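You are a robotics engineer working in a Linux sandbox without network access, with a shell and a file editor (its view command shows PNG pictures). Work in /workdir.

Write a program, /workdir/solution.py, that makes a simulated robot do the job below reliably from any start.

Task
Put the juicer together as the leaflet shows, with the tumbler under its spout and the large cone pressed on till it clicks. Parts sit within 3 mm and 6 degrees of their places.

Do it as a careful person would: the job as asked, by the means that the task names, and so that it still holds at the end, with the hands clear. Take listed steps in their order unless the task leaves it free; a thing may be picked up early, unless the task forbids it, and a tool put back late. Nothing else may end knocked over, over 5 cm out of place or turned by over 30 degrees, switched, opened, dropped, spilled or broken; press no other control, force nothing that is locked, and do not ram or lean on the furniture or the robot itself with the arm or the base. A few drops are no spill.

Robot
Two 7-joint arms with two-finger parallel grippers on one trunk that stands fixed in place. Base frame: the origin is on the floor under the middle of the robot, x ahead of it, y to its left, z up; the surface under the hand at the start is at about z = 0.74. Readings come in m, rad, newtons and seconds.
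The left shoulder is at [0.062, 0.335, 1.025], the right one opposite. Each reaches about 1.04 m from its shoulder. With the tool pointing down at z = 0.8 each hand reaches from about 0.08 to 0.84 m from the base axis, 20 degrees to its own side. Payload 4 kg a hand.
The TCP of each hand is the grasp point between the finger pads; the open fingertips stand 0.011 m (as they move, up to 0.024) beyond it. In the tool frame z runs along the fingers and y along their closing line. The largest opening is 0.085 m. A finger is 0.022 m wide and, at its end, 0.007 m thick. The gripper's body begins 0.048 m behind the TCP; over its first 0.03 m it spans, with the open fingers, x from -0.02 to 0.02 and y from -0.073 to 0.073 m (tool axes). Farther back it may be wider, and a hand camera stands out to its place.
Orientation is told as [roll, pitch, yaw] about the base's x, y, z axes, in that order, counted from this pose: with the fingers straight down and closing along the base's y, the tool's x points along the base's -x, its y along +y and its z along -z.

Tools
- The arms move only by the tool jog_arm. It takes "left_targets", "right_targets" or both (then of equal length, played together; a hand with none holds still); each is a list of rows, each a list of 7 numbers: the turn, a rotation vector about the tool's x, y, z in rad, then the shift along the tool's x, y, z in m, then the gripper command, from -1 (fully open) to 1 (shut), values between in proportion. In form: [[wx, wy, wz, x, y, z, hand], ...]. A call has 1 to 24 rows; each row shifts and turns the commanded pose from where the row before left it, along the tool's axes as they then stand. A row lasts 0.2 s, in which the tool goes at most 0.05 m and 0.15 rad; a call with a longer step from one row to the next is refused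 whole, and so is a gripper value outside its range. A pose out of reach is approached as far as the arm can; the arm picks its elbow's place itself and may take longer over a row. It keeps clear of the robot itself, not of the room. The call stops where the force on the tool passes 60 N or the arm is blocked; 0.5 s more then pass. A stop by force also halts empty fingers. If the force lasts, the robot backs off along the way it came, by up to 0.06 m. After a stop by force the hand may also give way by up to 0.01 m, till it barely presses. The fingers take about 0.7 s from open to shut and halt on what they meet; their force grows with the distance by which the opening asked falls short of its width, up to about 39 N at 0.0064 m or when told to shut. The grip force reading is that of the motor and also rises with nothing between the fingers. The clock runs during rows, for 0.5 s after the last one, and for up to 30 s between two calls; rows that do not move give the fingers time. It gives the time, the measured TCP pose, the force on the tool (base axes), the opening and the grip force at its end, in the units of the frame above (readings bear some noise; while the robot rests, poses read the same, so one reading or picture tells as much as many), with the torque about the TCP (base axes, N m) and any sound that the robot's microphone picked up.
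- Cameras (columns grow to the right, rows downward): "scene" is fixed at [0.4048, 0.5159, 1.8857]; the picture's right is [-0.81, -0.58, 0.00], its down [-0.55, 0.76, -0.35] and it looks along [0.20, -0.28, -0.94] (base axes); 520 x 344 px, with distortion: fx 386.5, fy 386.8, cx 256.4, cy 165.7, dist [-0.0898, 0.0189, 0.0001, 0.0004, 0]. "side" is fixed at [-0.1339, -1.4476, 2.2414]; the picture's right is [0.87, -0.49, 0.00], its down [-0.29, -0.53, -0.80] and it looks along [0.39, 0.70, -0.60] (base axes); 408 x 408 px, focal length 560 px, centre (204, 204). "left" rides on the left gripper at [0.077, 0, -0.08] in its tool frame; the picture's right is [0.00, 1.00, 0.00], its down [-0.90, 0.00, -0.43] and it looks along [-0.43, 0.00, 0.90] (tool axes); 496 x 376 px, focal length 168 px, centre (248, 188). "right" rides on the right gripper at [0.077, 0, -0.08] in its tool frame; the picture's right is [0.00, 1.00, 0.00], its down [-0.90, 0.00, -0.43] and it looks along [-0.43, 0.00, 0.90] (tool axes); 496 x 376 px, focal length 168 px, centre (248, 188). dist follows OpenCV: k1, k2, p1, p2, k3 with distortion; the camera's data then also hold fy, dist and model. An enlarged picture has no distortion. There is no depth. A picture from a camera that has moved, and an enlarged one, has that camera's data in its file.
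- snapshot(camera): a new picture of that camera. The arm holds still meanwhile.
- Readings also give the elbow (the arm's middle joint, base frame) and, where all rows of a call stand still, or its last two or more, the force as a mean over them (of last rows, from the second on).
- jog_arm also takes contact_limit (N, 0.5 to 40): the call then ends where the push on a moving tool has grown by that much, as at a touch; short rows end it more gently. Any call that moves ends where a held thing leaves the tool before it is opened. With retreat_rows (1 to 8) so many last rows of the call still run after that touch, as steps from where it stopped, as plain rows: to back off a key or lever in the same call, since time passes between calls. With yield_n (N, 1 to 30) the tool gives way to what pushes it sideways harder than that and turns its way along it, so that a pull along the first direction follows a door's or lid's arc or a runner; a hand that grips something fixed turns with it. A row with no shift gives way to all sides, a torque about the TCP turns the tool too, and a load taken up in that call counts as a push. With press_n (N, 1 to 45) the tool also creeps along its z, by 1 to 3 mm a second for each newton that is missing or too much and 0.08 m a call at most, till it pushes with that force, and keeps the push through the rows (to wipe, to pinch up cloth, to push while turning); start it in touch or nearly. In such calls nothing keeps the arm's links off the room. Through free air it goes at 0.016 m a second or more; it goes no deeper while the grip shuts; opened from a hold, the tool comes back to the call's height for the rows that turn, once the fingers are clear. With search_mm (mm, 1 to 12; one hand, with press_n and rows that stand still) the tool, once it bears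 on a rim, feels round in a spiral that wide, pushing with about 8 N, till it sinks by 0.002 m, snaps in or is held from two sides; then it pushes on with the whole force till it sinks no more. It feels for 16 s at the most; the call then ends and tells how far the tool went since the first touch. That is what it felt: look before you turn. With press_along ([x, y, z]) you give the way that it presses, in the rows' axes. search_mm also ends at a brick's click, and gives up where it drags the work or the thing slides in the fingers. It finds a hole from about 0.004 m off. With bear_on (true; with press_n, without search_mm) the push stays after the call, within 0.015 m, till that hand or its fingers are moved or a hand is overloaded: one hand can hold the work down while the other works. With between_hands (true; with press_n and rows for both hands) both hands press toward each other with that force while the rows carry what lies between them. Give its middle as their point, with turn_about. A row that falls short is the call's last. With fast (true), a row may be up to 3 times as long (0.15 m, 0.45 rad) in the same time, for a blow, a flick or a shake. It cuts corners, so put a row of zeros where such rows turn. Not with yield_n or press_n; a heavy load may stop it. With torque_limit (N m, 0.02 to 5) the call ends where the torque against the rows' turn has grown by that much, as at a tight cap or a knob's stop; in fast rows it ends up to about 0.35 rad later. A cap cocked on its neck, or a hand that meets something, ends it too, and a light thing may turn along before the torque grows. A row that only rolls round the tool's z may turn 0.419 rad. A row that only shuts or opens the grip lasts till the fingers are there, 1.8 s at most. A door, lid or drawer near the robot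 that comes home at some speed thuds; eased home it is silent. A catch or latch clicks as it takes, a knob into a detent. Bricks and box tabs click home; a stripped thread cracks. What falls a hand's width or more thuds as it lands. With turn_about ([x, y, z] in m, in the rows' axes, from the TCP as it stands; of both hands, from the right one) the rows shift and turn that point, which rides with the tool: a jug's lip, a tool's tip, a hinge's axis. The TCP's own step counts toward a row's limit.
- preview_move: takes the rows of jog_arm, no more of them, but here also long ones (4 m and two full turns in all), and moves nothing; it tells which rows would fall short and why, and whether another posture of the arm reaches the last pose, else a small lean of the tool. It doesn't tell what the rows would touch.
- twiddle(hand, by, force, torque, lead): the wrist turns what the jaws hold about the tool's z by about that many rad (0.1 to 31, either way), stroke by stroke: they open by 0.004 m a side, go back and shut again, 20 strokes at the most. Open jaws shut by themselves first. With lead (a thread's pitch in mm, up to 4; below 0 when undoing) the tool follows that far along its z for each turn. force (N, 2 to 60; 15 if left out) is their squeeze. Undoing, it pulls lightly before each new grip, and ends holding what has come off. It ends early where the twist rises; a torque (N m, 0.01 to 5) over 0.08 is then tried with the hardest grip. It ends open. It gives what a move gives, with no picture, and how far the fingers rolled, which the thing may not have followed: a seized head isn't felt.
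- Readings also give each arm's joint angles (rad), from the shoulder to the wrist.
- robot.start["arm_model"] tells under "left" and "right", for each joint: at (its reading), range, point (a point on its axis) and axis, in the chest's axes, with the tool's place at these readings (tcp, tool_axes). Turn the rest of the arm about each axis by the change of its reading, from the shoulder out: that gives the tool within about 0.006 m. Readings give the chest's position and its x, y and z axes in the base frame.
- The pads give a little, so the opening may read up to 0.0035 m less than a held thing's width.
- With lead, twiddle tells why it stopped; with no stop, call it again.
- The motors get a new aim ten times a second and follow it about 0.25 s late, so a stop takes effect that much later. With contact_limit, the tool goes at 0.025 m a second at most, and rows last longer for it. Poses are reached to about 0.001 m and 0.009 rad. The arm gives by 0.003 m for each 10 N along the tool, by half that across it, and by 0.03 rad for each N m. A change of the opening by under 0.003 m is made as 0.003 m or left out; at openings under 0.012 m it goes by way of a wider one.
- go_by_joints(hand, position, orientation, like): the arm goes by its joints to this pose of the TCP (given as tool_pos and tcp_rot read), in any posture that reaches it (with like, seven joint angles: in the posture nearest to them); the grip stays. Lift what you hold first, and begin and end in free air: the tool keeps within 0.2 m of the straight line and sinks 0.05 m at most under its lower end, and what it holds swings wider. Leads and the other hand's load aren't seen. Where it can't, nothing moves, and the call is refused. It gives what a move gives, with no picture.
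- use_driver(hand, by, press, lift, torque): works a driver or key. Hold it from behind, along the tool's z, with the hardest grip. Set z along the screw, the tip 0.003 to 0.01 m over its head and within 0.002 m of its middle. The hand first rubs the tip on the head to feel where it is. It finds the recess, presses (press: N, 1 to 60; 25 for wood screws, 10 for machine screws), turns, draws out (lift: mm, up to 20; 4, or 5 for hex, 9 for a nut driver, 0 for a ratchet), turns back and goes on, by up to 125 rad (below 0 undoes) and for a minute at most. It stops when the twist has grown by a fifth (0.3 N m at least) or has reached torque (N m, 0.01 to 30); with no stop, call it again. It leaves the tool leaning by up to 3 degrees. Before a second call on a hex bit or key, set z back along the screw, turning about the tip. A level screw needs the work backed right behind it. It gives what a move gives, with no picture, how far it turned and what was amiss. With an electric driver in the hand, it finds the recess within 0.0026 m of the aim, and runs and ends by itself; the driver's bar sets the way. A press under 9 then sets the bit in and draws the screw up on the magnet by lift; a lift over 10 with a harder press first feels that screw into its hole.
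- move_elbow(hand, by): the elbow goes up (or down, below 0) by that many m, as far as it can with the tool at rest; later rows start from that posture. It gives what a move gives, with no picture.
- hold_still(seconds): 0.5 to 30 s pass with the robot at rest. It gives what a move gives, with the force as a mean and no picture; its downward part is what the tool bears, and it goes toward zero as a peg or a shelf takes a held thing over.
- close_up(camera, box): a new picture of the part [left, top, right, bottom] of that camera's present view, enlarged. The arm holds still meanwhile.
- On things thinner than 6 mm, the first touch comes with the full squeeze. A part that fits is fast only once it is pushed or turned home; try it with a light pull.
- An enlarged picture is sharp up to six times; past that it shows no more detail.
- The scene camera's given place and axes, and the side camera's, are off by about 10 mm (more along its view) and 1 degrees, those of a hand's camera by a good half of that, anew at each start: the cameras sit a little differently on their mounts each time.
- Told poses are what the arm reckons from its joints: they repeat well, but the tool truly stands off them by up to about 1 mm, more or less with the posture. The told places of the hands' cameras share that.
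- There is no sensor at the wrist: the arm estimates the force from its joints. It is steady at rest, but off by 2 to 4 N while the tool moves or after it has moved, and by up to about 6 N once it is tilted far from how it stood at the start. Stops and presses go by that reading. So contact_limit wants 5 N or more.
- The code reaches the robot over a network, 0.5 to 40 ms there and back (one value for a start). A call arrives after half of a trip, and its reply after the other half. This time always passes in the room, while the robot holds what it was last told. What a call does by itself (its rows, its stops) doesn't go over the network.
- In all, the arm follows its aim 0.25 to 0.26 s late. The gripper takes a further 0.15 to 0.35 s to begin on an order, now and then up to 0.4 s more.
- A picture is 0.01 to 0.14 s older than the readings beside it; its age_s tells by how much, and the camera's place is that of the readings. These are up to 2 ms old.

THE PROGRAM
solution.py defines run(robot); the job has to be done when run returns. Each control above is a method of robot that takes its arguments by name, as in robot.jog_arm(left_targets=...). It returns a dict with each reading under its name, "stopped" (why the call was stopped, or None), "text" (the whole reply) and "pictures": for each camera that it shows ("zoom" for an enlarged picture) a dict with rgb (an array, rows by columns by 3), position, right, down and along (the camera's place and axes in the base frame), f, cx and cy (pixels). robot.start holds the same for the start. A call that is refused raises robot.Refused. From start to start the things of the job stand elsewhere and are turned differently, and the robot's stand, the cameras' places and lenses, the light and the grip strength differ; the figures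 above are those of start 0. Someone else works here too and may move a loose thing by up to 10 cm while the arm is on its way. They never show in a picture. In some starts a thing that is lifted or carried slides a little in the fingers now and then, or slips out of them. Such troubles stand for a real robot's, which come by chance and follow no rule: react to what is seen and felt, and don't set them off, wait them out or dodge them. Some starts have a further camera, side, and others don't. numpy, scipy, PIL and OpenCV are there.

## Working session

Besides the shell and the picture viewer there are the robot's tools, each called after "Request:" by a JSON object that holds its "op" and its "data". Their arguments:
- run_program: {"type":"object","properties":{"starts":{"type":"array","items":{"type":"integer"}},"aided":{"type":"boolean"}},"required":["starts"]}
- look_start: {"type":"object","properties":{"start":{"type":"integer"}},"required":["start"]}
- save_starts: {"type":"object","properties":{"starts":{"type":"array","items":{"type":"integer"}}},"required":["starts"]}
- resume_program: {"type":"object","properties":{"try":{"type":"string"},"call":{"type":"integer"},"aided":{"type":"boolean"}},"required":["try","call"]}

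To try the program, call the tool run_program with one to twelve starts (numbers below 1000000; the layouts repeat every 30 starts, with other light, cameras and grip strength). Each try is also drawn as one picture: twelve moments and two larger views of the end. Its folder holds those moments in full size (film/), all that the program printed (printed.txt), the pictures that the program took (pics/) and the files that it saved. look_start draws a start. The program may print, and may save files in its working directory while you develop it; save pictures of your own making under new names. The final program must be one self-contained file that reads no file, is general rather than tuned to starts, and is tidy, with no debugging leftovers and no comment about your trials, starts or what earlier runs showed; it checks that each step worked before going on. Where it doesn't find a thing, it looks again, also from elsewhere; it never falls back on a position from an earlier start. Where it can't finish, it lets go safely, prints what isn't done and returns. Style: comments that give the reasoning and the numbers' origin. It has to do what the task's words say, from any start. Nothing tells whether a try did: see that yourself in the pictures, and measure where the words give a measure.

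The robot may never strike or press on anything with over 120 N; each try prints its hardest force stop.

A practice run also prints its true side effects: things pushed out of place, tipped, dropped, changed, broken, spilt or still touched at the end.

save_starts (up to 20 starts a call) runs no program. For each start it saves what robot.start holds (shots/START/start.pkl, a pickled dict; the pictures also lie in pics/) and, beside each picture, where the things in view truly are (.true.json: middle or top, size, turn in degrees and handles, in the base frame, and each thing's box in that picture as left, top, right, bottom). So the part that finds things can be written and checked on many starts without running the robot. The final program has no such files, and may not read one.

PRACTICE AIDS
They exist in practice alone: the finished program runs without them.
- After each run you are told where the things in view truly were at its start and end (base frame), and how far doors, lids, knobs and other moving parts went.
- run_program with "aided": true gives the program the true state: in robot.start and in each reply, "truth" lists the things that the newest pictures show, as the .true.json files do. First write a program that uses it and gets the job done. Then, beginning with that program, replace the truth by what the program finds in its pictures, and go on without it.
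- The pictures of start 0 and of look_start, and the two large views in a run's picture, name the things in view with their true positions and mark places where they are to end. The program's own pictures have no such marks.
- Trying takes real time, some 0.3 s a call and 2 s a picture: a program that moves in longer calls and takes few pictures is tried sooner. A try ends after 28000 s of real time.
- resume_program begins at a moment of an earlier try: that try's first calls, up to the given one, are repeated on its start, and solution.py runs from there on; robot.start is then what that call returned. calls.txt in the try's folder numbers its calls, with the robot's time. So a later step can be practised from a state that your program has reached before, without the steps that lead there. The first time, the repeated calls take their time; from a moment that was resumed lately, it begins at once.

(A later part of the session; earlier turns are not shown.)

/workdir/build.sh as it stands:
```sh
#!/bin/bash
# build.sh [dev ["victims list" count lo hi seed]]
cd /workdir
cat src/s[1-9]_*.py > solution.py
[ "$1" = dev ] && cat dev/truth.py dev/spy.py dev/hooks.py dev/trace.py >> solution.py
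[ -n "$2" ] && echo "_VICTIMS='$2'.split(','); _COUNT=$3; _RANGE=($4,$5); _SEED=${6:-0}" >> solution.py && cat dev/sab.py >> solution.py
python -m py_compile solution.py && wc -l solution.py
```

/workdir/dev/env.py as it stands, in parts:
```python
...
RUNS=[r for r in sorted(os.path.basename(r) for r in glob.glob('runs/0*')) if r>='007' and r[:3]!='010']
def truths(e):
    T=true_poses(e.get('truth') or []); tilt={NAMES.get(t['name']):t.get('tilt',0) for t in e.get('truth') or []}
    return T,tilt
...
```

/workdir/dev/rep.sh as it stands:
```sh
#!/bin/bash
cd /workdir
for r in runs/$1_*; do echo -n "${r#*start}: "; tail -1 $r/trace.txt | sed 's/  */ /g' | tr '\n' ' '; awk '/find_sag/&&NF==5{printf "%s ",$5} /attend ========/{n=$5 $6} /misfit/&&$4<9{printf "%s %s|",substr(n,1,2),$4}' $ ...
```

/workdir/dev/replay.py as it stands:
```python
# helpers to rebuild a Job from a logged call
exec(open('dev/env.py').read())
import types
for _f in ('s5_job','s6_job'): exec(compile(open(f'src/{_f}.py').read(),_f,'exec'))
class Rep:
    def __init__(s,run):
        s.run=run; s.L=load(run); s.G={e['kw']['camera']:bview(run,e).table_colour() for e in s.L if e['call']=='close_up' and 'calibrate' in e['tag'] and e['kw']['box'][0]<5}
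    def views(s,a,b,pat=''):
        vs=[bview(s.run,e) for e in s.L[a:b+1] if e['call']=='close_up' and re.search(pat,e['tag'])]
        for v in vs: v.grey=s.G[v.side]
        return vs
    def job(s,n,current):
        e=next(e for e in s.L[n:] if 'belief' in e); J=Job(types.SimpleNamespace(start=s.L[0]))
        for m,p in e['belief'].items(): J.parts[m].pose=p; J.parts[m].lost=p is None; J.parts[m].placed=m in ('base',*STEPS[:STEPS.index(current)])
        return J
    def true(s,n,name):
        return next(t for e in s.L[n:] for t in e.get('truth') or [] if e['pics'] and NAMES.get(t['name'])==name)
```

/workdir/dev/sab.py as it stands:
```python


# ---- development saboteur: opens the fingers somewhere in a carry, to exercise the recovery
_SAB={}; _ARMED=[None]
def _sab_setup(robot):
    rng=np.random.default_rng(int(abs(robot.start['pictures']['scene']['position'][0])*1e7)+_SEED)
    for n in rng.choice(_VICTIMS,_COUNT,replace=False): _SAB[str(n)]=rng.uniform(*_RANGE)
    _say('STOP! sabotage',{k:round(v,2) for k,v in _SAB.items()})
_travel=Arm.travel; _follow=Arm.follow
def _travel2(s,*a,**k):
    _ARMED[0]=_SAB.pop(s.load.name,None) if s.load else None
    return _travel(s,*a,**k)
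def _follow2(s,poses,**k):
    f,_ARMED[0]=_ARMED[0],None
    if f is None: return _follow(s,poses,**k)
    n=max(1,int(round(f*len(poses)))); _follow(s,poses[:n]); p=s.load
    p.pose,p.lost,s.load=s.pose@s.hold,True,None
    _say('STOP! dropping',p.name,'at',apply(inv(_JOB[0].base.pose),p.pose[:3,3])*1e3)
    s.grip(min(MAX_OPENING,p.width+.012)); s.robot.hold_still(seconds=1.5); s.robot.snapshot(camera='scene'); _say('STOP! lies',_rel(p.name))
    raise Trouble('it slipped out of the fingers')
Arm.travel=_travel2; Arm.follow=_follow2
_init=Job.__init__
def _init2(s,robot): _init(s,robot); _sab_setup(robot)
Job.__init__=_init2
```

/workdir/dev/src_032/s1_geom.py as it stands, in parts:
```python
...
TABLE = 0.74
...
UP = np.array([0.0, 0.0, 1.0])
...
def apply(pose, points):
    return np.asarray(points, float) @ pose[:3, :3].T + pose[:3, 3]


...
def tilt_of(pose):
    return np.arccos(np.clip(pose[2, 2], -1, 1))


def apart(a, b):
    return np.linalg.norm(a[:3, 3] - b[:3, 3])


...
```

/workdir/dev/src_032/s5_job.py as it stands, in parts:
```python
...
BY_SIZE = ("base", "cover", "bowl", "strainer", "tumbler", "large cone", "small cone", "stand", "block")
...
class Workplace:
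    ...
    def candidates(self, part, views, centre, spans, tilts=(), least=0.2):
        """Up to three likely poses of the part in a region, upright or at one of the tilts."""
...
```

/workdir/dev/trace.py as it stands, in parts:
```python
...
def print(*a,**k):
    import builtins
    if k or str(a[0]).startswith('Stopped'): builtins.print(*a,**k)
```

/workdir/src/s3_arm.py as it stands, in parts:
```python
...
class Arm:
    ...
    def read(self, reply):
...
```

```bash
cd /workdir && ./build.sh >/dev/null; cp dev/final_032.py solution.py; dev/rep.sh 035 | cut -c1-200; sed -n 1,75p runs/035_start192/trace.txt | cut -c1-150
```

```text
167:  358 548.3 END OK 1.2 real 1177 cpu 97 -0.5 0.1 bl 0.18|tu 0.31|sh 0.03|bo 0.19|st 0.07|sm 0.28|la 0.11|co 0.27|tu 0.36|
192:  333 701.7 END ['tumbler', 'shaft', 'bowl', 'strainer', 'small cone', 'large cone', 'cover'] 471.2 real 1301 cpu 186 -0.0 -0.0 
 52 123.0 TROUBLE in take it is not between the fingers
 191 448.8 TROUBLE in take it is not between the fingers
 214 487.8 TROUBLE in take it is not between the fingers
 237 526.9 TROUBLE in take it is not between the fingers
 264 570.3 TROUBLE in set_down it slipped out of the fingers
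 331 696.6 TROUBLE in attend the block could not be put in its place
26:  356 528.4 END OK 1.4 real 1134 cpu 100 -0.1 -0.2 bl 0.23|tu 0.15|sh 0.06|bo 0.22|st 0.05|sm 0.11|la 0.10|co 0.28|tu 0.23|
 170 274.2 STOP stopped in row 3 (left hand): it sank and bears again, or is held from two sides; the commande
54:  385 615.9 END OK 1.2 real 1265 cpu 116 -0.4 0.0 bl 0.52|tu 0.37|sh 0.03|bo 0.30|st 0.08|sm 0.04|la 0.15|co 0.41|tu 0.19|
56:  369 535.0 END OK 1.4 real 1152 cpu 100 -0.3 0.2 bl 0.36|tu 0.48|sh 0.05|bo 0.04|st 0.32|sm 0.27|la 0.22|co 0.33|tu 0.31|
58:  421 660.7 END OK 1.1 real 1358 cpu 119 0.5 -0.1 bl 0.15|tu 0.22|sh 0.15|bo 0.07|st 0.09|sm 0.09|la 0.16|co 0.13|tu 0.17|
 185 310.8 TROUBLE in take it is not between the fingers
   0    0.0  unwind left
   1    8.1  unwind right
   9   23.1  survey left
  24   43.4  survey right
  33   60.6  candidates base 1  z0 tilt 0.0/0 err [-0.3  1.9 -0.0] yaw -0.0
  33   60.6  candidates cover 1  z0 tilt 0.0/0 err [0.5 1.3 0.0]
  33   60.6  candidates bowl 1  z0 tilt 0.0/0 err [1.4 1.8 0.0] yaw 1.5
  33   60.6  candidates strainer 1  z0 tilt 0.0/0 err [-0.7  2.3  0.0]
  33   60.6  candidates tumbler 1  z0 tilt 0.0/0 err [0.9 2.3 0.0]
  33   60.6  candidates large cone 1  z0 tilt 0.0/0 err [0.5 1.9 0.0]
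  33   60.6  candidates small cone 1  z0 tilt 0.0/0 err [-1.1 -0.4  0.0] yaw -1.0
  33   60.6  candidates stand 1  z0 tilt 0.0/0 err [-0.9  2.0  0.0]
  33   60.6  candidates block 1  z0 tilt 0.0/0 err [1.3 1.9 0.0] yaw 0.9
  33   60.6  examine base
  35   95.0    fit confirm1 base 0.83 tilt 0.0/0 err [-1.2 -0.2 -0.0] yaw 0.3 moved [-0.8 -1.9  0.0]
  36   95.0  find_sag right -0.0
  36   95.0  examine base
  39  104.6    fit confirm1 base 0.82 tilt 0.0/0 err [0.4 0.2 0.0] yaw 0.0 moved [ 1.2 -0.3  0.0]
  40  104.6  find_sag left -0.0
  40  104.6  attend ======== base
  40  104.6    examine base
  42  106.3      fit confirm1 base 0.82 tilt 0.0/0 err [ 0.2 -0.1  0.0] yaw 0.0 moved [-0.1 -0.0  0.0]
  42  106.3  attend ======== block
  42  106.3    examine block
  44  111.1      fit confirm1 block 0.75 tilt 0.0/0 err [-0.4 -0.1  0.0] yaw -0.5 moved [-1.7 -2.0  0.0]
  44  111.1    misfit 109.99 
  44  111.1    plan_relay left cost 0.1 lean 0 goal [620.0 330.0 740.0] tilt 0
  44  111.1    take left lean 0/0
  47  119.3      fit measure1 block 0.73 tilt 0.0/0 err [-0.2  0.2  0.0] yaw -0.5 moved [0.2 0.3 0.0]
  52  123.0      fit measure1 block -0.03 tilt 0.0/0 err [ 4.6 52.2  0.0] yaw -0.5 moved [2.8 0.0 0.0]
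  52  123.0      TROUBLE in take it is not between the fingers
  55  126.2    examine base
  58  131.3      fit confirm1 base 0.82 tilt 0.0/0 err [0.3 0.2 0.0] yaw 0.1 moved [0.1 0.3 0.0]
  58  131.3    examine block
  60  134.4      fit confirm1 block 0.09 tilt 0.0/0 err [-7.8 58.4  0.0] yaw -0.1 moved [-10.6   6.2   0.0]
  62  137.4      fit confirm2 block 0.07 tilt 0.0/0 err [-7.8 58.5  0.0] yaw -0.2 moved [-10.6   6.3   0.0]
  62  137.4      look_round [622.8 391.2 740.0] 0.2
  69  155.7      candidates block 1 .60/.30 z0 tilt 180.0/0 err [3.9 2.9 0.0] yaw -31.0
  72  187.2      fit confirm1 block 0.52 tilt 180.0/0 err [1.1 0.3 0.0] yaw -31.0 moved [-2.8 -2.7  0.0]
  75  196.4      fit confirm2 block 0.45 tilt 180.0/0 err [-0.2 -0.3  0.0] yaw -31.0 moved [-4.1 -3.2  0.0]
  77  202.4      fit confirm3 block 0.48 tilt 180.0/0 err [0.0 0.9 0.0] yaw -31.0 moved [-3.8 -2.1  0.0]
  77  202.4    misfit 97.46 
  77  202.4    plan_relay left cost 8.5 lean 155 goal [620.0 338.0 766.9] tilt 90
  77  202.4    take left lean 155/-25
  83  220.6      fit measure1 block 0.53 tilt 180.0/0 err [0.3 0.2 0.0] yaw -31.0 moved [ 0.3 -0.7  0.0]
  88  224.1      fit measure1 block 0.57 tilt 180.0/0 err [-0.5 -0.4  0.0] yaw -31.0 moved [-0.8 -0.6  0.0]
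  89  226.1    take gap 54.1
  91  227.1    fit check_hold1 block 0.70 tilt 179.2/0 err [ 1.9  1.5 -1.2] yaw 81.9 moved [ 2.7  1.7 -1.3]
  91  227.1    set_down 
  93  232.2      fit check_hold1 block 0.69 tilt 90.0/91 err [-0.3 -0.6 -2.2] yaw -89.8 moved [-0.0  0.2  0.0]
  95  235.8      lower -1.5 F [6.3 0.1 1.8] 
  99  240.8    examine block
 102  250.3      fit confirm1 block 0.53 tilt 90.0/90 err [-0.2 -0.5 -0.1] yaw 89.8 moved [0.9 1.5 0.0]
 105  257.0      fit confirm2 block 0.56 tilt 90.0/90 err [-1.0 -1.1 -0.1] yaw 89.7 moved [0.0 0.9 0.0]
 107  261.6      fit confirm3 block 0.58 tilt 90.0/90 err [-0.1 -0.4 -0.1] yaw 89.4 moved [1.0 1.6 0.0]
 107  261.6    misfit 97.66 
 107  261.6    plan_relay left cost 1.7 lean -50 goal [623.5 328.0 752.8] tilt 30
 107  261.6    take left lean -50/40
 110  272.1      fit measure1 block 0.58 tilt 90.0/90 err [-0.2 -0.4 -0.1] yaw 89.4 moved [-0.1 -0.1  0.0]
 117  277.2      fit measure1 block 0.48 tilt 90.0/90 err [ 0.1 -0.4 -0.1] yaw 89.4 moved [0.3 0.0 0.0]
 118  279.2    take gap 54.1
 120  280.2    fit check_hold1 block 0.68 tilt 89.9/90 err [ 0.2 -0.0 -1.9] yaw -89.7 moved [ 0.3  0.3 -1.8]
 120  280.2    set_down 
 122  285.3      fit check_hold1 block 0.89 tilt 32.1/150 err [-0.6  0.5 -1.7] yaw -89.7 moved [ 0.3 -0.1 -0.8]
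 124  288.9      lower -1.4 F [ 0.5 -2.2  0.0] 
 128  293.7    examine block
 130  297.8      fit confirm1 block 0.23 tilt 0.0/180 err [1.0 1.5 0.0] yaw 0.2 moved [-3.5  4.5  0.0]
 133  306.1      fit confirm2 block 0.24 tilt 0.0/180 err [0.1 0.2 0.0] yaw 0.1 moved [-4.3  3.2  0.0]
 133  306.1      look_round [623.5 328.0 740.0] 0.2
 140  326.5      candidates block 1 .54/.23 z0 tilt 180.0/180 err [-1.2 -0.4  0.0] yaw 32.0
 143  355.8      fit confirm1 block 0.53 tilt 180.0/180 err [1.2 1.2 0.0] yaw 32.0 moved [2.3 1.6 0.0]
 146  363.4      fit confirm2 block 0.49 tilt 180.0/180 err [1.1 1.3 0.0] yaw -58.0 moved [2.2 1.7 0.0]
 149  373.7      fit confirm3 block 0.57 tilt 180.0/180 err [-0.3 -0.6  0.0] yaw 32.0 moved [ 0.9 -0.3  0.0]
 149  373.7    misfit 95.08 
 149  373.7    plan_relay left cost 7.9 lean 155 goal [620.0 338.0 766.9] tilt 90
```

```bash
cd /workdir && sed -n '76,$p' runs/035_start192/trace.txt | grep -v "base" | sed 's/  */ /g' | cut -c1-130; grep -B3 -A14 TROUBLE runs/035_start58/trace.txt | sed 's/  */ /g' | cut -c1-130
```

```text
 149 373.7 take left lean 155/-25
 153 386.5 fit measure1 block 0.58 tilt 180.0/180 err [0.0 0.3 0.0] yaw 32.0 moved [0.3 0.9 0.0]
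 160 391.5 fit measure1 block 0.55 tilt 180.0/180 err [-0.6 0.8 0.0] yaw 32.0 moved [-0.7 0.5 0.0]
 161 393.5 take gap 54.1
 163 394.4 fit check_hold1 block 0.76 tilt 179.3/180 err [ 1.7 -0.9 -1.9] yaw 72.0 moved [ 2.7 -1.3 -1.1]
 163 394.4 set_down 
 166 404.0 fit check_hold1 block 0.74 tilt 89.7/89 err [-0.2 -0.7 -1.9] yaw -89.9 moved [0.2 0.1 0.0]
 168 407.6 lower -1.6 F [7.1 0.9 2.3] 
 172 412.3 examine block
 176 422.7 fit confirm1 block 0.55 tilt 90.0/90 err [ 0.4 -0.5 -0.1] yaw 89.8 moved [0.4 1.5 0.0]
 179 429.4 fit confirm2 block 0.56 tilt 90.0/90 err [ 0.9 -0.4 -0.1] yaw -89.9 moved [0.8 1.6 0.0]
 181 434.1 fit confirm3 block 0.57 tilt 90.0/90 err [ 0.9 -0.4 -0.1] yaw -89.9 moved [0.8 1.6 0.0]
 181 434.1 misfit 97.61 
 181 434.1 plan_relay left cost 2.2 lean -50 goal [623.5 328.0 752.8] tilt 30
 181 434.1 take left lean -50/40
 184 443.6 fit measure1 block 0.59 tilt 90.0/90 err [ 0.9 -0.6 -0.1] yaw -89.9 moved [ 0.1 -0.2 0.0]
 191 448.8 fit measure1 block 0.41 tilt 90.0/90 err [ 0.8 -0.7 -0.1] yaw -89.9 moved [-0.1 -0.1 0.0]
 191 448.8 TROUBLE in take it is not between the fingers
 197 459.1 examine block
 199 461.6 fit confirm1 block 0.56 tilt 90.0/90 err [ 0.5 -0.5 -0.1] yaw 89.9 moved [-0.4 0.1 0.0]
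 202 468.5 fit confirm2 block 0.58 tilt 90.0/90 err [-0.0 -1.1 -0.1] yaw 89.9 moved [-0.9 -0.5 0.0]
 204 472.9 fit confirm3 block 0.61 tilt 90.0/90 err [ 0.5 -0.5 -0.1] yaw -90.0 moved [-0.4 0.2 0.0]
 204 472.9 misfit 97.69 
 204 472.9 plan_relay left cost 2.7 lean -50 goal [623.5 328.0 752.8] tilt 30
 204 472.9 take left lean -50/40
 207 482.5 fit measure1 block 0.62 tilt 90.0/90 err [ 0.8 -0.4 -0.1] yaw -90.0 moved [0.3 0.1 0.0]
 214 487.8 fit measure1 block 0.41 tilt 90.0/90 err [ 0.8 -0.4 -0.1] yaw -90.0 moved [0.0 0.0 0.0]
 214 487.8 TROUBLE in take it is not between the fingers
 220 498.2 examine block
 222 500.9 fit confirm1 block 0.57 tilt 90.0/90 err [ 0.4 -0.4 -0.1] yaw 89.8 moved [-0.3 -0.0 0.0]
 225 507.6 fit confirm2 block 0.58 tilt 90.0/90 err [ 1.5 0.7 -0.1] yaw -90.0 moved [0.7 1.1 0.0]
 227 512.2 fit confirm3 block 0.61 tilt 90.0/90 err [-0.1 -0.2 -0.1] yaw -90.0 moved [-0.9 0.2 0.0]
 227 512.2 misfit 97.59 
 227 512.2 plan_relay left cost 3.2 lean -50 goal [623.5 328.0 752.8] tilt 30
 227 512.2 take left lean -50/40
 230 521.8 fit measure1 block 0.59 tilt 90.0/90 err [ 0.8 -0.3 -0.1] yaw -90.0 moved [ 1.0 -0.1 0.0]
 237 526.9 fit measure1 block 0.43 tilt 90.0/90 err [ 0.8 -0.5 -0.1] yaw -90.0 moved [ 0.0 -0.2 0.0]
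 237 526.9 TROUBLE in take it is not between the fingers
 243 537.4 examine block
 245 540.0 fit confirm1 block 0.57 tilt 90.0/90 err [ 0.7 -0.5 -0.1] yaw 89.6 moved [-0.0 -0.2 0.0]
 248 546.9 fit confirm2 block 0.60 tilt 90.0/90 err [ 0.1 -1.3 -0.1] yaw 89.5 moved [-0.7 -1.0 0.0]
 250 551.4 fit confirm3 block 0.62 tilt 90.0/90 err [ 0.1 0.6 -0.1] yaw 89.8 moved [-0.7 0.9 0.0]
 250 551.4 misfit 97.70 
 250 551.4 plan_relay left cost 3.3 lean 50 goal [616.5 332.0 752.8] tilt 30
 250 551.4 take left lean 50/-40
 253 559.6 fit measure1 block 0.69 tilt 90.0/90 err [ 0.2 0.2 -0.1] yaw 89.8 moved [ 0.1 -0.4 0.0]
 260 564.8 fit measure1 block 0.75 tilt 90.0/90 err [ 0.3 0.3 -0.1] yaw 89.8 moved [0.0 0.1 0.0]
 261 566.9 take gap 54.1
 263 567.8 fit check_hold1 block 0.76 tilt 90.0/90 err [-0.4 1.1 0.3] yaw 89.8 moved [-0.0 -0.1 0.0]
 263 567.8 set_down 
 264 570.3 STOP stopped in row 6 (left hand): the held thing left the tool; the commanded pose is now the measured one
 264 570.3 TROUBLE in set_down it slipped out of the fingers
 269 577.1 examine block
 269 577.1 look_round [618.6 334.2 740.0] 0.2
 276 592.6 candidates block 1 .49/.35 z0 tilt 0.0/0 err [ 0.0 -0.7 0.0] yaw 0.5
 279 621.5 fit confirm1 block 0.73 tilt 0.0/0 err [0.5 0.6 0.0] yaw 0.4 moved [0.5 1.3 0.0]
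 279 621.5 misfit 99.85 
 279 621.5 plan_relay left cost 0.2 lean -5 goal [620.0 330.0 740.0] tilt 0
 279 621.5 take left lean -5/-5
 282 630.9 fit measure1 block 0.78 tilt 0.0/0 err [0.4 0.4 0.0] yaw 0.4 moved [-0.1 -0.2 0.0]
 286 633.9 fit measure1 block 0.73 tilt 0.0/0 err [0.5 0.4 0.0] yaw 0.4 moved [0.1 0.0 0.0]
 287 636.0 take gap 54.1
 289 636.9 fit check_hold1 block 0.77 tilt 0.0/0 err [ 0.1 -0.3 0.4] yaw -0.4 moved [ 0.0 -0.1 0.0]
 289 636.9 set_down 
 291 641.4 fit check_hold1 block 0.78 tilt 0.2/0 err [-0.0 0.6 0.2] yaw 0.3 moved [ 0.1 -0.0 0.0]
 293 645.0 lower -0.0 F [ 2.5 -2.6 0.4] 
 297 649.8 examine block
 300 656.9 fit confirm1 block 0.80 tilt 0.0/0 err [-0.2 -0.4 0.0] yaw 0.3 moved [-0.2 -0.4 0.0]
 300 656.9 misfit 95.28 
 303 665.0 take right lean 35/35
 307 670.5 fit measure1 block 0.87 tilt 0.0/0 err [-1.4 -0.1 0.0] yaw 0.3 moved [-1.2 0.2 0.0]
 314 675.7 fit measure1 block 0.82 tilt 0.0/0 err [-0.8 0.2 0.0] yaw 0.3 moved [0.6 0.3 0.0]
 315 677.8 take gap 54.1
 317 678.7 fit check_hold1 block 0.83 tilt 0.1/0 err [-1.3 -0.2 -1.4] yaw 0.4 moved [-0.0 0.4 0.0]
 317 678.7 seat 
 319 684.3 fit check_hold1 block 0.81 tilt 0.0/0 err [-0.9 -0.0 -1.4] yaw 0.4 moved [-0.0 -0.1 0.0]
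 321 686.5 work_in TRUE rel [131.2 -0.0 34.0] yaw 1 tilt 0
 326 692.1 lower -1.0 F [0.8 0.2 1.1] 
 326 692.1 work_in [-0.4 0.9 -1.0]
 331 696.6 TROUBLE in attend the block could not be put in its place
 333 701.7 END ['tumbler', 'shaft', 'bowl', 'strainer', 'small cone', 'large cone', 'cover'] 471.2 real 1301 cpu 186
 175 298.7 take left lean 15/15
 178 304.4 fit measure1 bowl 0.85 tilt 0.0/0 err [0.3 0.2 0.0] yaw -0.5 moved [-0.0 0.1 0.0]
 185 310.8 fit measure1 bowl 0.02 tilt 0.0/0 err [ 64.3 -43.4 0.0] yaw -5.5 moved [-1.0 1.4 0.0]
 185 310.8 TROUBLE in take it is not between the fingers
 188 314.4 examine base
 190 317.7 fit confirm1 base 0.78 tilt 0.0/0 err [-0.4 0.3 0.0] yaw -0.4 moved [-0.3 0.1 0.0]
 190 317.7 examine bowl
 192 320.8 fit confirm1 bowl -0.00 tilt 0.0/0 err [ 79.3 -25.7 0.0] yaw -170.7 moved [ 11.2 -12.5 0.0]
 195 330.3 fit confirm2 bowl 0.01 tilt 0.0/0 err [ 54.6 -13.4 0.0] yaw -112.1 moved [-0.1 8.1 0.0]
 195 330.3 look_round [688.9 258.7 740.0] 0.2
 203 351.0 candidates bowl 1 z0 tilt 0.0/0 err [-1.1 0.6 0.0] yaw -0.3
 206 377.4 fit confirm1 bowl 0.82 tilt 0.0/0 err [-0.1 0.4 0.0] yaw -0.2 moved [ 1.0 -0.2 0.0]
 206 377.4 misfit 43.61 
 206 377.4 examine base
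 208 380.9 fit confirm1 base 0.77 tilt 0.0/0 err [-0.2 0.2 0.0] yaw -0.4 moved [ 0.2 -0.0 0.0]
 208 380.9 take left lean 10/10
 211 384.9 fit measure1 bowl 0.83 tilt 0.0/0 err [-0.1 -0.0 0.0] yaw -0.2 moved [-0.0 -0.4 0.0]
 218 389.9 fit measure1 bowl 0.77 tilt 0.0/0 err [-0.3 0.3 0.0] yaw -0.2 moved [-0.1 0.3 0.0]
```

```bash
cd /workdir && cat src/s2_view.py
```

```text
# ---------------------------------------------------------------- fitting shapes to pictures

class View:
    """A hand-camera picture, the place it was taken from, and how much of it the hand leaves free."""

    def __init__(self, picture, tool, mount, gap=None, grey=0.0):
        self.camera, self.grey = tool @ mount, grey
        self.focal, self.centre = picture["f"], np.array([picture["cx"], picture["cy"]]) - 0.5
        # The square root evens out the grain between dark and bright areas.
        self.image = cv2.GaussianBlur(16 * np.sqrt(picture["rgb"].astype(np.float32) + 4), (0, 0), 0.8)
        self.free = np.zeros(self.image.shape[:2], np.float32)
        self.free[2:-2, 2:-2] = 1
        for corners in hand_blocks(gap) if gap is not None else ():
            pixels = self.project(apply(tool, corners)).round().astype(np.int32)
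            cv2.fillConvexPoly(self.free, cv2.convexHull(pixels), 0)
        # Edge directions as doubled angles, so that dark-on-light and light-on-dark count alike.
        dx, dy = cv2.Sobel(self.image, cv2.CV_32F, 1, 0) / 8, cv2.Sobel(self.image, cv2.CV_32F, 0, 1) / 8
        power = (dx * dx + dy * dy).mean(2)
        self.grain = 0.7 + 2 * np.sqrt(np.median(power))
        scale = self.free / (power + self.grain ** 2)
        self.field = np.dstack([(dx * dx - dy * dy).mean(2) * scale, (2 * dx * dy).mean(2) * scale, self.free])
        self.blurred = {0: self.field}

    @cached_property
    def colours(self):
        """Brightness and tints against the table's grey, as in COLOURS, with the free share as a fourth channel."""
        logs = 2 * np.log(self.image) @ np.array([[1 / 3, 1, 0], [1 / 3, -1, 1], [1 / 3, 0, -1]], np.float32)
        return np.dstack([logs - self.grey, self.free])

    def table_colour(self):
        table = sample(self.colours, self.project(WORKTOP + grid([0.2, 0.4, 0], 0.01))[None])[0]
        return np.median(table[table[:, 3] > 0.99, :3], axis=0)

    def project(self, points):
        local = (points - self.camera[:3, 3]) @ self.camera[:3, :3]
        return self.centre + self.focal * local[..., :2] / np.maximum(local[..., 2:], 0.002)

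    def pixel(self, point):
        """Size of a pixel at the point, in m."""
        return max((point - self.camera[:3, 3]) @ self.camera[:3, 2], 0.02) / self.focal

    def edges(self, body, pose, others=(), most=300):
        """Evenly spread points on the edges of the body that show here, and their normals in the picture.

        A body is a list of (shape, its pose in the body's frame); `others` are (shape, pose) that may hide it.
        """
        placed = [(shape, pose @ offset) for shape, offset in body]
        found = []
        for shape, where in placed:
            # Marks are too fine to show from afar, and on a fallen part their turn is not known.
            marks = self.pixel(where[:3, 3]) < 0.0012 and tilt_of(where) < TOPPLED
            points, steps, lifted = shape.edges(apply(inv(where), self.camera[:3, 3]), marks)
            found.append([apply(where, points), apply(where, points + steps), apply(where, lifted)])
        points, ends, lifted = np.concatenate(found, axis=1)
        along = self.project(ends) - self.project(points)
        length = np.minimum(np.linalg.norm(along, axis=1), 30)
        chosen = np.flatnonzero(np.diff(np.cumsum(length) // max(2.5, length.sum() / most), prepend=0))
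        for shape, where in placed + list(others):
            if len(shape.profile):
                chosen = chosen[~shape.hides(apply(inv(where), lifted[chosen]), apply(inv(where), self.camera[:3, 3]))]
        return points[chosen], along[chosen, ::-1] * [1, -1] / np.linalg.norm(along[chosen], axis=1, keepdims=True)

    def agreement(self, points, normals, shifts, blur=0):
        """For each shift of the edges: their summed agreement with the picture's, and how many are in sight."""
        if blur not in self.blurred:
            self.blurred[blur] = cv2.GaussianBlur(self.field, (0, 0), blur)
        cosine, sine, free = sample(self.blurred[blur], self.project(points + shifts[:, None])).transpose(2, 0, 1)
        # Edges in a rare direction count more; else any straight line would pass for the shaft, ends or no ends.
        weights = (normals @ np.linalg.inv(normals.T @ normals + (0.1 * len(normals) + 1) * np.eye(2)) * normals).sum(1)
        weights *= len(normals) / max(weights.sum(), 1e-9)
        x, y = normals.T
        return np.array([cosine * (x * x - y * y) + sine * (2 * x * y), free]) @ weights

    def match(self, points, normals, reach):
        """The picture's edge within `reach` pixels across each point, and how far to trust it."""
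        pixels, steps = self.project(points), np.arange(-reach - 1, reach + 1.1, 0.5)
        across = pixels[:, None] + steps[:, None] * normals[:, None]
        along = normals[:, None, ::-1] * [1, -1]
        profile = sum(sample(self.image, across + k * along, cv2.INTER_CUBIC) for k in (-1.5, 0, 1.5)) / 3
        slope = np.sqrt(((profile[:, 2:] - profile[:, :-2]) ** 2).mean(2))
        before, middle, after = slope[:, :-2], slope[:, 1:-1], slope[:, 2:]
        trust = ((middle >= before) & (middle > after)) * middle ** 2 / (middle ** 2 + self.grain ** 2)
        trust *= sample(self.free, across[:, 2:-2]) > 0.99
        offset = steps[2:-2] + 0.25 * (before - after) / np.minimum(before - 2 * middle + after, -1e-6)
        best = np.arange(len(points)), (trust * middle ** 0.3 * np.exp(-(steps[2:-2] / reach) ** 2)).argmax(1)
        return pixels + np.clip(offset[best], -reach, reach)[:, None] * normals, trust[best]


def sample(image, pixels, method=cv2.INTER_LINEAR):
    if not pixels.size:
        return np.zeros(pixels.shape[:-1] + image.shape[2:])
    return cv2.remap(image, np.clip(pixels, -9, 9999).astype(np.float32), None, method)


def hand_blocks(gap):
    """Corners of convex blocks that cover the fingers, links and palm, in the tool frame."""
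    half, tip = gap / 2, fingertip(gap)
    sections = [(tip + 0.0005, 0.012, half - 0.0005, half + 0.008), (tip - 0.025, 0.012, half - 0.0005, half + 0.0095),
                (tip - 0.027, 0.015, half - 0.0005, half + 0.016), (tip - 0.038, 0.020, half - 0.002, half + 0.020),
                (tip - 0.052, 0.020, 0.7 * half - 0.004, half + 0.033), (-0.075, 0.021, 0.0, max(half + 0.03, 0.06))]
    blocks = [[(i * x, side * y, z) for z, x, *ys in pair for y in ys for i in (-1, 1)]
              for pair in zip(sections, sections[1:]) for side in (-1, 1)]
    return np.array(blocks + [[(i * x, j * y, z) for z, x, y in ((-0.047, 0.012, 0.018), (-0.075, 0.04, 0.04))
                               for i in (-1, 1) for j in (-1, 1)]])


def grid(spans, steps):
    """All combinations of even steps from -span to span, as rows."""
    counts = np.round(np.divide(spans, steps)).astype(int)
    axes = [np.arange(-count, count + 1) * span / max(count, 1) for span, count in zip(spans, counts)]
    return np.stack(np.meshgrid(*axes), -1).reshape(-1, len(spans))


def alone(name):
    """A body of one shape."""
    return [(SHAPES[name], np.eye(4))]


def flat(shift, turn=0.0):
    """Spans for `locate` that keep a body's height and tilt."""
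    return [shift, shift, 0, 0, 0, turn]


def agreement(views, body, pose, others, shifts=np.zeros((1, 3)), step=0.0):
    """As View.agreement, over several views, with the pictures blurred to suit the step between the shifts."""
    return sum(view.agreement(*view.edges(body, pose, others, 150 if step else 300), shifts,
                              round(0.5 * step / view.pixel(pose[:3, 3]))) for view in views)


def support(*arguments):
    """Share of the body's edges that the pictures bear out. A body out of sight has none."""
    agreed, in_sight = agreement(*arguments)
    return agreed / (in_sight + 8)


def displaced(pose, pivot, change):
    return pivot @ frame(change[:3], rot(change[3:])) @ inv(pivot) @ pose


def refine(views, body, pose, pivot, spans, change, others, reach):
    """Least squares on the edges' distances, with the spans as a soft limit on the change."""
    free = np.flatnonzero(spans)
    change = np.array(change, float)
    for share in (1, 0.6, 0.3, 0, 0):
        current, sights = displaced(pose, pivot, change), []
        for view in views:
            points, normals = view.edges(body, current, others)
            pixels = max(2, round(share * reach / view.pixel(current[:3, 3])))
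            sights.append((view, apply(inv(current), points), normals, pixels, *view.match(points, normals, pixels)))

        def misses(trial):
            where = displaced(pose, pivot, trial)
            return np.concatenate([((view.project(apply(where, points)) - found) * normals).sum(1)
                                   for view, points, normals, _, found, _ in sights])

        trust = np.concatenate([sight[5] for sight in sights])
        scale = np.concatenate([np.full(len(sight[5]), 0.4 * sight[3]) for sight in sights])
        for _ in range(3):
            miss = misses(change)
            slopes = np.column_stack([(misses(change + 1e-5 * np.eye(6)[i]) - miss) / 1e-5 * spans[i] for i in free])
            # Neighbouring points err alike, so each counts as little.
            weighted = slopes.T * (0.3 * trust / (1 + (miss / scale) ** 2))
            change[free] -= spans[free] * np.linalg.solve(weighted @ slopes + np.eye(len(free)),
                                                          weighted @ miss + change[free] / spans[free])
    return displaced(pose, pivot, change)


def locate(views, body, pose, spans, others=(), pivot=None, size=0.05):
    """The body's best pose near the given one, and its support.

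    `spans` says how far to look: three shifts and three turns, in the axes of `pivot` (the pose itself if None).
    A coarse sweep comes first; `size` is the lever at which a turn counts as a shift.
    """
    pivot, spans = pose if pivot is None else pivot, np.array(spans, float)
    step = 1.5 * min(view.pixel(pose[:3, 3]) for view in views)
    while True:
        shifts, turns = grid(spans[:3], step), grid(spans[3:], step / size)
        if len(turns) <= 130 and len(shifts) <= 8000 and len(shifts) * len(turns) <= 30000:
            break
        step *= 1.2
    scores = np.array([agreement(views, body, displaced(pose, pivot, [0, 0, 0, *turn]), others,
                                 shifts @ pivot[:3, :3].T, step)[0] for turn in turns])
    results = []
    for _ in range(6):
        i, j = np.unravel_index(scores.argmax(), scores.shape)
        results.append(refine(views, body, pose, pivot, spans, [*shifts[j], *turns[i]], others, 1.5 * step))
        near = np.linalg.norm(turns - turns[i], axis=1)[:, None] * size + np.linalg.norm(shifts - shifts[j], axis=1)
        scores[near < 2.5 * step] = 0
        if scores.max() <= 0:
            break
    # The views disagree among themselves by a millimetre or so, so each is judged where it fits best.
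    slack = grid([0.001 * (len(views) > 1)] * 3, 0.0005)
    agreed, in_sight = np.transpose([sum(max(agreement([view], body, fitted, others, slack).T, key=lambda sums: sums[0])
                                         for view in views) for fitted in results])
    best = (agreed - 0.25 * in_sight).argmax()
    return results[best], agreed[best] / (in_sight[best] + 8)


def likeness(views, name, pose, shifts=np.zeros((1, 3))):
    """From 0 to 1: how well the colours suit the part, for each shift of the pose."""
    radius, height, colour = COLOURS[name]
    middle, spread = np.transpose(colour)
    spread *= 1 + 0.3 * (tilt_of(pose) > TOPPLED)       # a fallen part catches the light in other ways
    points = apply(pose, ring(radius, height, 6)) + shifts[:, None]
    seen = np.concatenate([sample(view.colours, view.project(points)) for view in views], axis=1)
    fit = np.exp(-(((seen[..., :3] - middle) / spread) ** 4).sum(-1))
    return (fit * seen[..., 3]).sum(1) / (seen[..., 3].sum(1) + 0.5)


def rests(part, tilts, count=24):
    """Poses of the part on a floor at the origin, tilted by each of the angles (degrees) to every side."""
    poses = []
    for tilt in tilts:
        pose = frame(axes=rot([np.radians(tilt), 0, 0])) @ frame(-UP * part.height / 2)
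        poses += [spin(2 * np.pi * k / count) @ raised(pose, -SHAPES[part.name].lowest(pose)) for k in range(count)]
    return poses


def scan(views, part, poses, centre, spans, others, allowed, step):
    """The part's likeliest allowed poses within `spans` of the centre, as (score from 0 to 1, pose), the best first.

    `poses` are those it may have at the origin. The area is swept in tiles, within which the part's outline
    hardly changes. Colour rules out most places before the edges are compared.
    """
    body, found = alone(part.name), []
    counts = np.maximum(1, np.ceil(np.divide(spans, 0.041))).astype(int)
    shifts = grid(spans / counts, [step, step, 2 * step])
    for tile in np.ndindex(*counts) if views else ():
        middle = centre + (2 * np.array(tile) + 1 - counts) * spans / counts
        near = sorted(views, key=lambda view: np.linalg.norm(view.camera[:3, 3] - middle))[:4]
        for pose in (shifted(pose, middle) for pose in poses):
            scores = likeness(near, part.name, pose, shifts)
            likely = shifts[scores > 0.25]
            if len(likely):
                scores = np.sqrt(scores[scores > 0.25]) * support(near, body, pose, others, likely, step)
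                found.append((scores.max(), shifted(pose, likely[scores.argmax()]), near))
    results = []
    for _, pose, near in leaders([item for item in found if allowed(item[1])], part, 4)[:10]:
        freedom = [0.006, 0.006, 0.006, 0.15, 0.15, 0.15] if spans[2] else flat(0.006, 0.3 * (len(poses) > 1))
        pose, share = locate(near, body, pose, freedom, others, frame(apply(pose, UP * part.height / 2)), part.extent)
        if part.length > part.radius:       # a nose or a spout may point any way
            pose, share = locate(near, body, pose, flat(0.006, np.pi), others, size=0.08)
        results.append((share * np.sqrt(likeness(near, part.name, pose)[0]), pose))
    return leaders(results, part, 1)


def leaders(items, part, count):
    """Items (score, pose, ...) by falling score, with no more than `count` of them at one place."""
    items = sorted(items, key=lambda item: -item[0])[:200]
    places = np.array([apply(item[1], UP * part.height / 2) for item in items])
    return [item for i, item in enumerate(items)
            if (np.linalg.norm(places[:i] - places[i], axis=1) < 0.02).sum() < count]
```

```bash
cd /workdir && cat > dev/t_search.py <<'EOF'
exec(open('dev/replay.py').read())
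from collections import Counter
C=Counter()
runs=[r for r in RUNS if re.search(sys.argv[1],r) and os.path.exists(f'runs/{r}/log.pkl') and 'look_round' in open(f'runs/{r}/trace.txt').read()]
for run in runs[int(sys.argv[2])::2]:
    R=Rep(run); E=[e for e in R.L if e['call']=='close_up' and 'look_round' in e['tag']]
    groups=[E[0:3]] if len(E)>=3 and E[2]['n']-E[0]['n']<12 else []
    for G in groups:
        cur=G[0]['tag'].split('/')[1].split(':')[1] if 'attend' in G[0]['tag'] else 'block'
        if cur=='base': cur='block'
        views=R.views(G[0]['n'],G[-1]['n'],'look_round'); T,tilt=truths(G[0])
        m=re.search(r'look_round \[ *(\S+) +(\S+) +(\S+)\] 0.2',open(f'runs/{run}/trace.txt').read())
        if not m: continue
        centre=np.array([float(x) for x in m.groups()])/1e3
        for name in BY_SIZE[1:]:
            if name not in T or tilt[name]>2 or abs(T[name][2,3]-TABLE)>.003 or np.hypot(*(T[name][:2,3]-centre[:2]))>.19: continue
            J=R.job(G[0]['n'],cur); p=J.parts[name]
            if p.placed: continue
            p.lost=True
            c=J.candidates(p,views,centre,(.2,.2,0),p.topples)
            ok=[tilt_of(q)<.1 and apart(q,T[name])<.012 for q in c]
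            C[name,'first' if ok[:1]==[True] else 'later' if any(ok) else 'BAD']+=1
            if ok[:1]!=[True]: print(run,name,round(np.hypot(*(T[name][:2,3]-centre[:2]))*1e3),[(round(np.degrees(tilt_of(q))),round(np.hypot(*(apply(q,UP*p.height/2)-T[name][:3,3])[:2])*1e3)) for q in c],flush=True)
print(sorted(C.items()))
EOF
export OMP_NUM_THREADS=1 OPENBLAS_NUM_THREADS=1; (timeout 570 python dev/t_search.py '^0(2[1-9]|3)' 0 > /tmp/a.txt 2>&1 &  timeout 570 python dev/t_search.py '^0(2[1-9]|3)' 1 > /tmp/b.txt 2>&1; wait); cat /tmp/a.txt /tmp/b.txt
```

```text
024_start70 block 121 [(180, 6)]
025_start96 large cone 149 [(115, 14)]
035_start192 block 52 [(180, 5)]
[(('block', 'BAD'), 2), (('block', 'first'), 4), (('bowl', 'first'), 5), (('cover', 'first'), 3), (('large cone', 'BAD'), 1), (('large cone', 'first'), 6), (('small cone', 'first'), 7), (('stand', 'first'), 7), (('strainer', 'first'), 7), (('tumbler', 'first'), 4)]
029_start157 stand 121 []
029_start163 small cone 114 [(102, 5)]
[(('block', 'first'), 7), (('bowl', 'first'), 6), (('cover', 'first'), 2), (('large cone', 'first'), 2), (('small cone', 'BAD'), 1), (('small cone', 'first'), 7), (('stand', 'BAD'), 1), (('stand', 'first'), 7), (('strainer', 'first'), 2), (('tumbler', 'first'), 9)]
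```

```bash
cd /workdir && grep -H "fit measure1" runs/0[23]*/trace.txt | sed 's/  */ /g; s/small cone/small/; s/large cone/large/' | awk '$7<0.47' | sed 's/runs\///; s/\/trace.txt//; s/fit measure1//' | grep -v "^020" | cut -c1-100
```

```text
022_start63: 148 252.7  bowl -0.01 tilt 0.0/0 err [83.6 -5.5 0.0] yaw -0.8 moved [-7.0 2.1 0.0]
023_start64: 575 1095.8  large 0.41 tilt 114.6/115 err [-0.2 1.7 1.3] moved [-0.7 2.1 0.0]
023_start64: 624 1194.1  large 0.44 tilt 115.4/115 err [-0.7 1.3 1.1] moved [-0.6 1.7 0.0]
023_start68: 466 892.1  large 0.40 tilt 115.8/115 err [ 0.1 -2.1 1.1] moved [ 0.4 -0.6 0.0]
023_start68: 495 958.1  large 0.42 tilt 115.8/115 err [ 0.4 -1.9 1.1] moved [ 0.6 -1.5 0.0]
023_start68: 524 1024.9  large 0.42 tilt 115.8/115 err [ 0.2 -1.9 1.1] moved [ 0.7 -0.5 0.0]
023_start68: 555 1095.8  large 0.41 tilt 115.8/115 err [ 0.2 -1.9 1.1] moved [ 0.2 -0.8 0.0]
023_start68: 585 1166.0  large 0.38 tilt 115.8/115 err [ 0.2 -2.3 1.1] moved [ 0.8 -0.8 0.0]
023_start68: 613 1232.3  large 0.40 tilt 115.8/115 err [-0.1 -2.0 1.1] moved [ 0.4 -0.2 0.0]
023_start68: 642 1300.0  large 0.42 tilt 115.8/115 err [ 0.3 -1.7 1.1] moved [ 0.9 -0.1 0.0]
023_start69: 447 887.8  small 0.46 tilt 104.0/102 err [ 0.4 -1.2 -0.1] yaw 26.6 moved [-0.1 0.6 0.0]
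023_start70: 433 829.0  large 0.42 tilt 115.2/115 err [0.1 0.5 1.2] moved [1.3 1.3 0.0]
023_start70: 456 873.5  large 0.41 tilt 115.2/115 err [0.1 0.5 1.2] moved [1.6 1.3 0.0]
023_start70: 505 962.5  large 0.41 tilt 115.5/115 err [-0.8 2.4 1.1] moved [0.7 1.9 0.0]
023_start70: 557 1054.3  large 0.41 tilt 115.7/115 err [-0.3 1.6 1.1] moved [0.8 1.8 0.0]
023_start74: 501 982.8  large 0.37 tilt 135.5/0 err [ 2.5 3.0 -6.5] moved [-5.0 -7.5 0.0]
024_start70: 331 642.5  strainer 0.43 tilt 5.1/0 err [ 55.1 186.9 119.3] moved [2.3 2.3 0.0]
024_start70: 351 688.3  strainer 0.39 tilt 5.1/0 err [ 50.3 186.2 119.3] moved [-2.5 1.8 0.0]
024_start70: 372 738.0  strainer 0.45 tilt 5.1/0 err [ 54.7 185.5 119.3] moved [2.1 1.0 0.0]
024_start70: 392 787.2  strainer 0.42 tilt 5.1/0 err [ 55.4 186.5 119.3] moved [2.8 1.9 0.0]
024_start70: 412 833.4  strainer 0.45 tilt 5.1/0 err [ 49.4 186.2 119.3] moved [-3.3 1.6 0.0]
024_start70: 432 879.6  strainer 0.45 tilt 5.1/0 err [ 54.5 184.6 119.3] moved [1.8 0.0 0.0]
024_start70: 439 885.0  strainer 0.45 tilt 5.1/0 err [ 57.6 187.1 119.3] moved [3.1 2.4 0.0]
024_start70: 461 942.9  strainer 0.43 tilt 5.1/0 err [ 51.0 184.2 119.3] moved [-3.4 -0.1 0.0]
025_start94: 46 112.6  block 0.06 tilt 0.0/0 err [80.5 6.2 0.0] yaw 0.4 moved [-3.0 2.7 0.0]
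025_start98: 324 492.6  cover 0.09 tilt 0.0/0 err [39.6 32.7 0.0] moved [-0.5 -2.2 0.0]
026_start108: 416 631.0  large 0.00 tilt 0.0/0 err [1.6 1.2 0.0] moved [0.0 0.0 0.0]
026_start108: 459 698.2  large 0.00 tilt 0.0/0 err [0.7 1.3 0.0] moved [0.0 0.0 0.0]
028_start137: 367 591.1  large 0.46 tilt 0.0/0 err [ 0.0 -0.7 0.0] moved [0.6 0.1 0.0]
028_start138: 163 286.2  bowl -0.01 tilt 0.0/0 err [ 10.2 -52.2 0.0] yaw 0.5 moved [-4.9 7.7 0.0]
028_start139: 49 127.5  block 0.04 tilt 0.0/0 err [-46.5 33.9 0.0] yaw -0.8 moved [7.7 8.0 0.0]
028_start150: 437 797.8  large 0.43 tilt 0.0/0 err [-0.2 -1.0 0.5] moved [ 0.9 -0.7 0.0]
028_start153: 398 627.1  large 0.00 tilt 0.0/0 err [-0.2 -0.8 0.0] moved [0.0 0.0 0.0]
029_start153: 566 898.3  large 0.00 tilt 0.0/0 err [ 1.6 -0.1 -0.0] moved [0.0 0.0 0.0]
029_start157: 402 632.1  large 0.00 tilt 0.0/0 err [0.4 1.3 0.0] moved [0.0 0.0 0.0]
029_start166: 160 257.6  bowl 0.05 tilt 0.0/0 err [ 49.7 -127.6 0.0] yaw 37.8 moved [-0.4 -3.5 0.0]
029_start166: 383 605.3  large 0.00 tilt 0.0/0 err [-0.8 0.2 -0.0] moved [0.0 0.0 0.0]
029_start166: 443 768.6  large 0.00 tilt 0.0/0 err [ 0.1 0.3 -0.0] moved [0.0 0.0 0.0]
030_start186: 385 568.3  large 0.00 tilt 0.0/0 err [-0.2 1.1 0.0] moved [0.0 0.0 0.0]
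030_start188: 48 120.6  block 0.13 tilt 0.0/0 err [-52.8 -7.6 0.0] yaw -0.5 moved [-3.7 7.9 0.0]
031_start190: 328 499.0  large 0.35 tilt 0.0/0 err [ 0.6 -1.1 -0.0] moved [ 2.8 -0.7 0.0]
031_start190: 368 555.6  large 0.00 tilt 0.0/0 err [ 0.3 -0.4 -0.0] moved [0.0 0.0 0.0]
031_start193: 159 277.9  bowl 0.01 tilt 0.0/0 err [ -7.9 -52.1 0.0] yaw -0.6 moved [0.5 8.5 0.0]
031_start199: 351 535.8  large 0.00 tilt 0.0/0 err [1.2 0.1 0.0] moved [0.0 0.0 0.0]
033_start23: 54 124.9  block 0.29 tilt 0.0/0 err [11.8 10.1 0.0] yaw 0.6 moved [-2.6 1.6 0.0]
033_start52: 171 258.9  bowl 0.16 tilt 0.0/0 err [56.2 7.0 0.0] yaw 0.1 moved [ 7.8 -0.9 0.0]
033_start53: 82 157.4  tumbler 0.04 tilt 0.0/0 err [-34.1 36.6 0.0] moved [ 7.1 -7.1 0.0]
033_start54: 549 817.5  large 0.00 tilt 0.0/0 err [ 0.7 -0.0 0.0] moved [0.0 0.0 0.0]
033_start55: 361 510.2  large 0.00 tilt 0.0/0 err [ 0.9 -0.8 0.0] moved [0.0 0.0 0.0]
033_start55: 402 567.2  large 0.00 tilt 0.0/0 err [ 0.9 -0.3 -0.0] moved [0.0 0.0 0.0]
033_start56: 51 119.4  base -0.01 tilt 0.0/0 err [ 15.5 -64.8 0.0] yaw -4.6 moved [-0.5 3.1 0.0]
035_start192: 52 123.0  block -0.03 tilt 0.0/0 err [ 4.6 52.2 0.0] yaw -0.5 moved [2.8 0.0 0.0]
035_start192: 191 448.8  block 0.41 tilt 90.0/90 err [ 0.8 -0.7 -0.1] yaw -89.9 moved [-0.1 -0.1 0.0
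035_start192: 214 487.8  block 0.41 tilt 90.0/90 err [ 0.8 -0.4 -0.1] yaw -90.0 moved [0.0 0.0 0.0]
035_start192: 237 526.9  block 0.43 tilt 90.0/90 err [ 0.8 -0.5 -0.1] yaw -90.0 moved [ 0.0 -0.2 0.0
035_start58: 185 310.8  bowl 0.02 tilt 0.0/0 err [ 64.3 -43.4 0.0] yaw -5.5 moved [-1.0 1.4 0.0]
```

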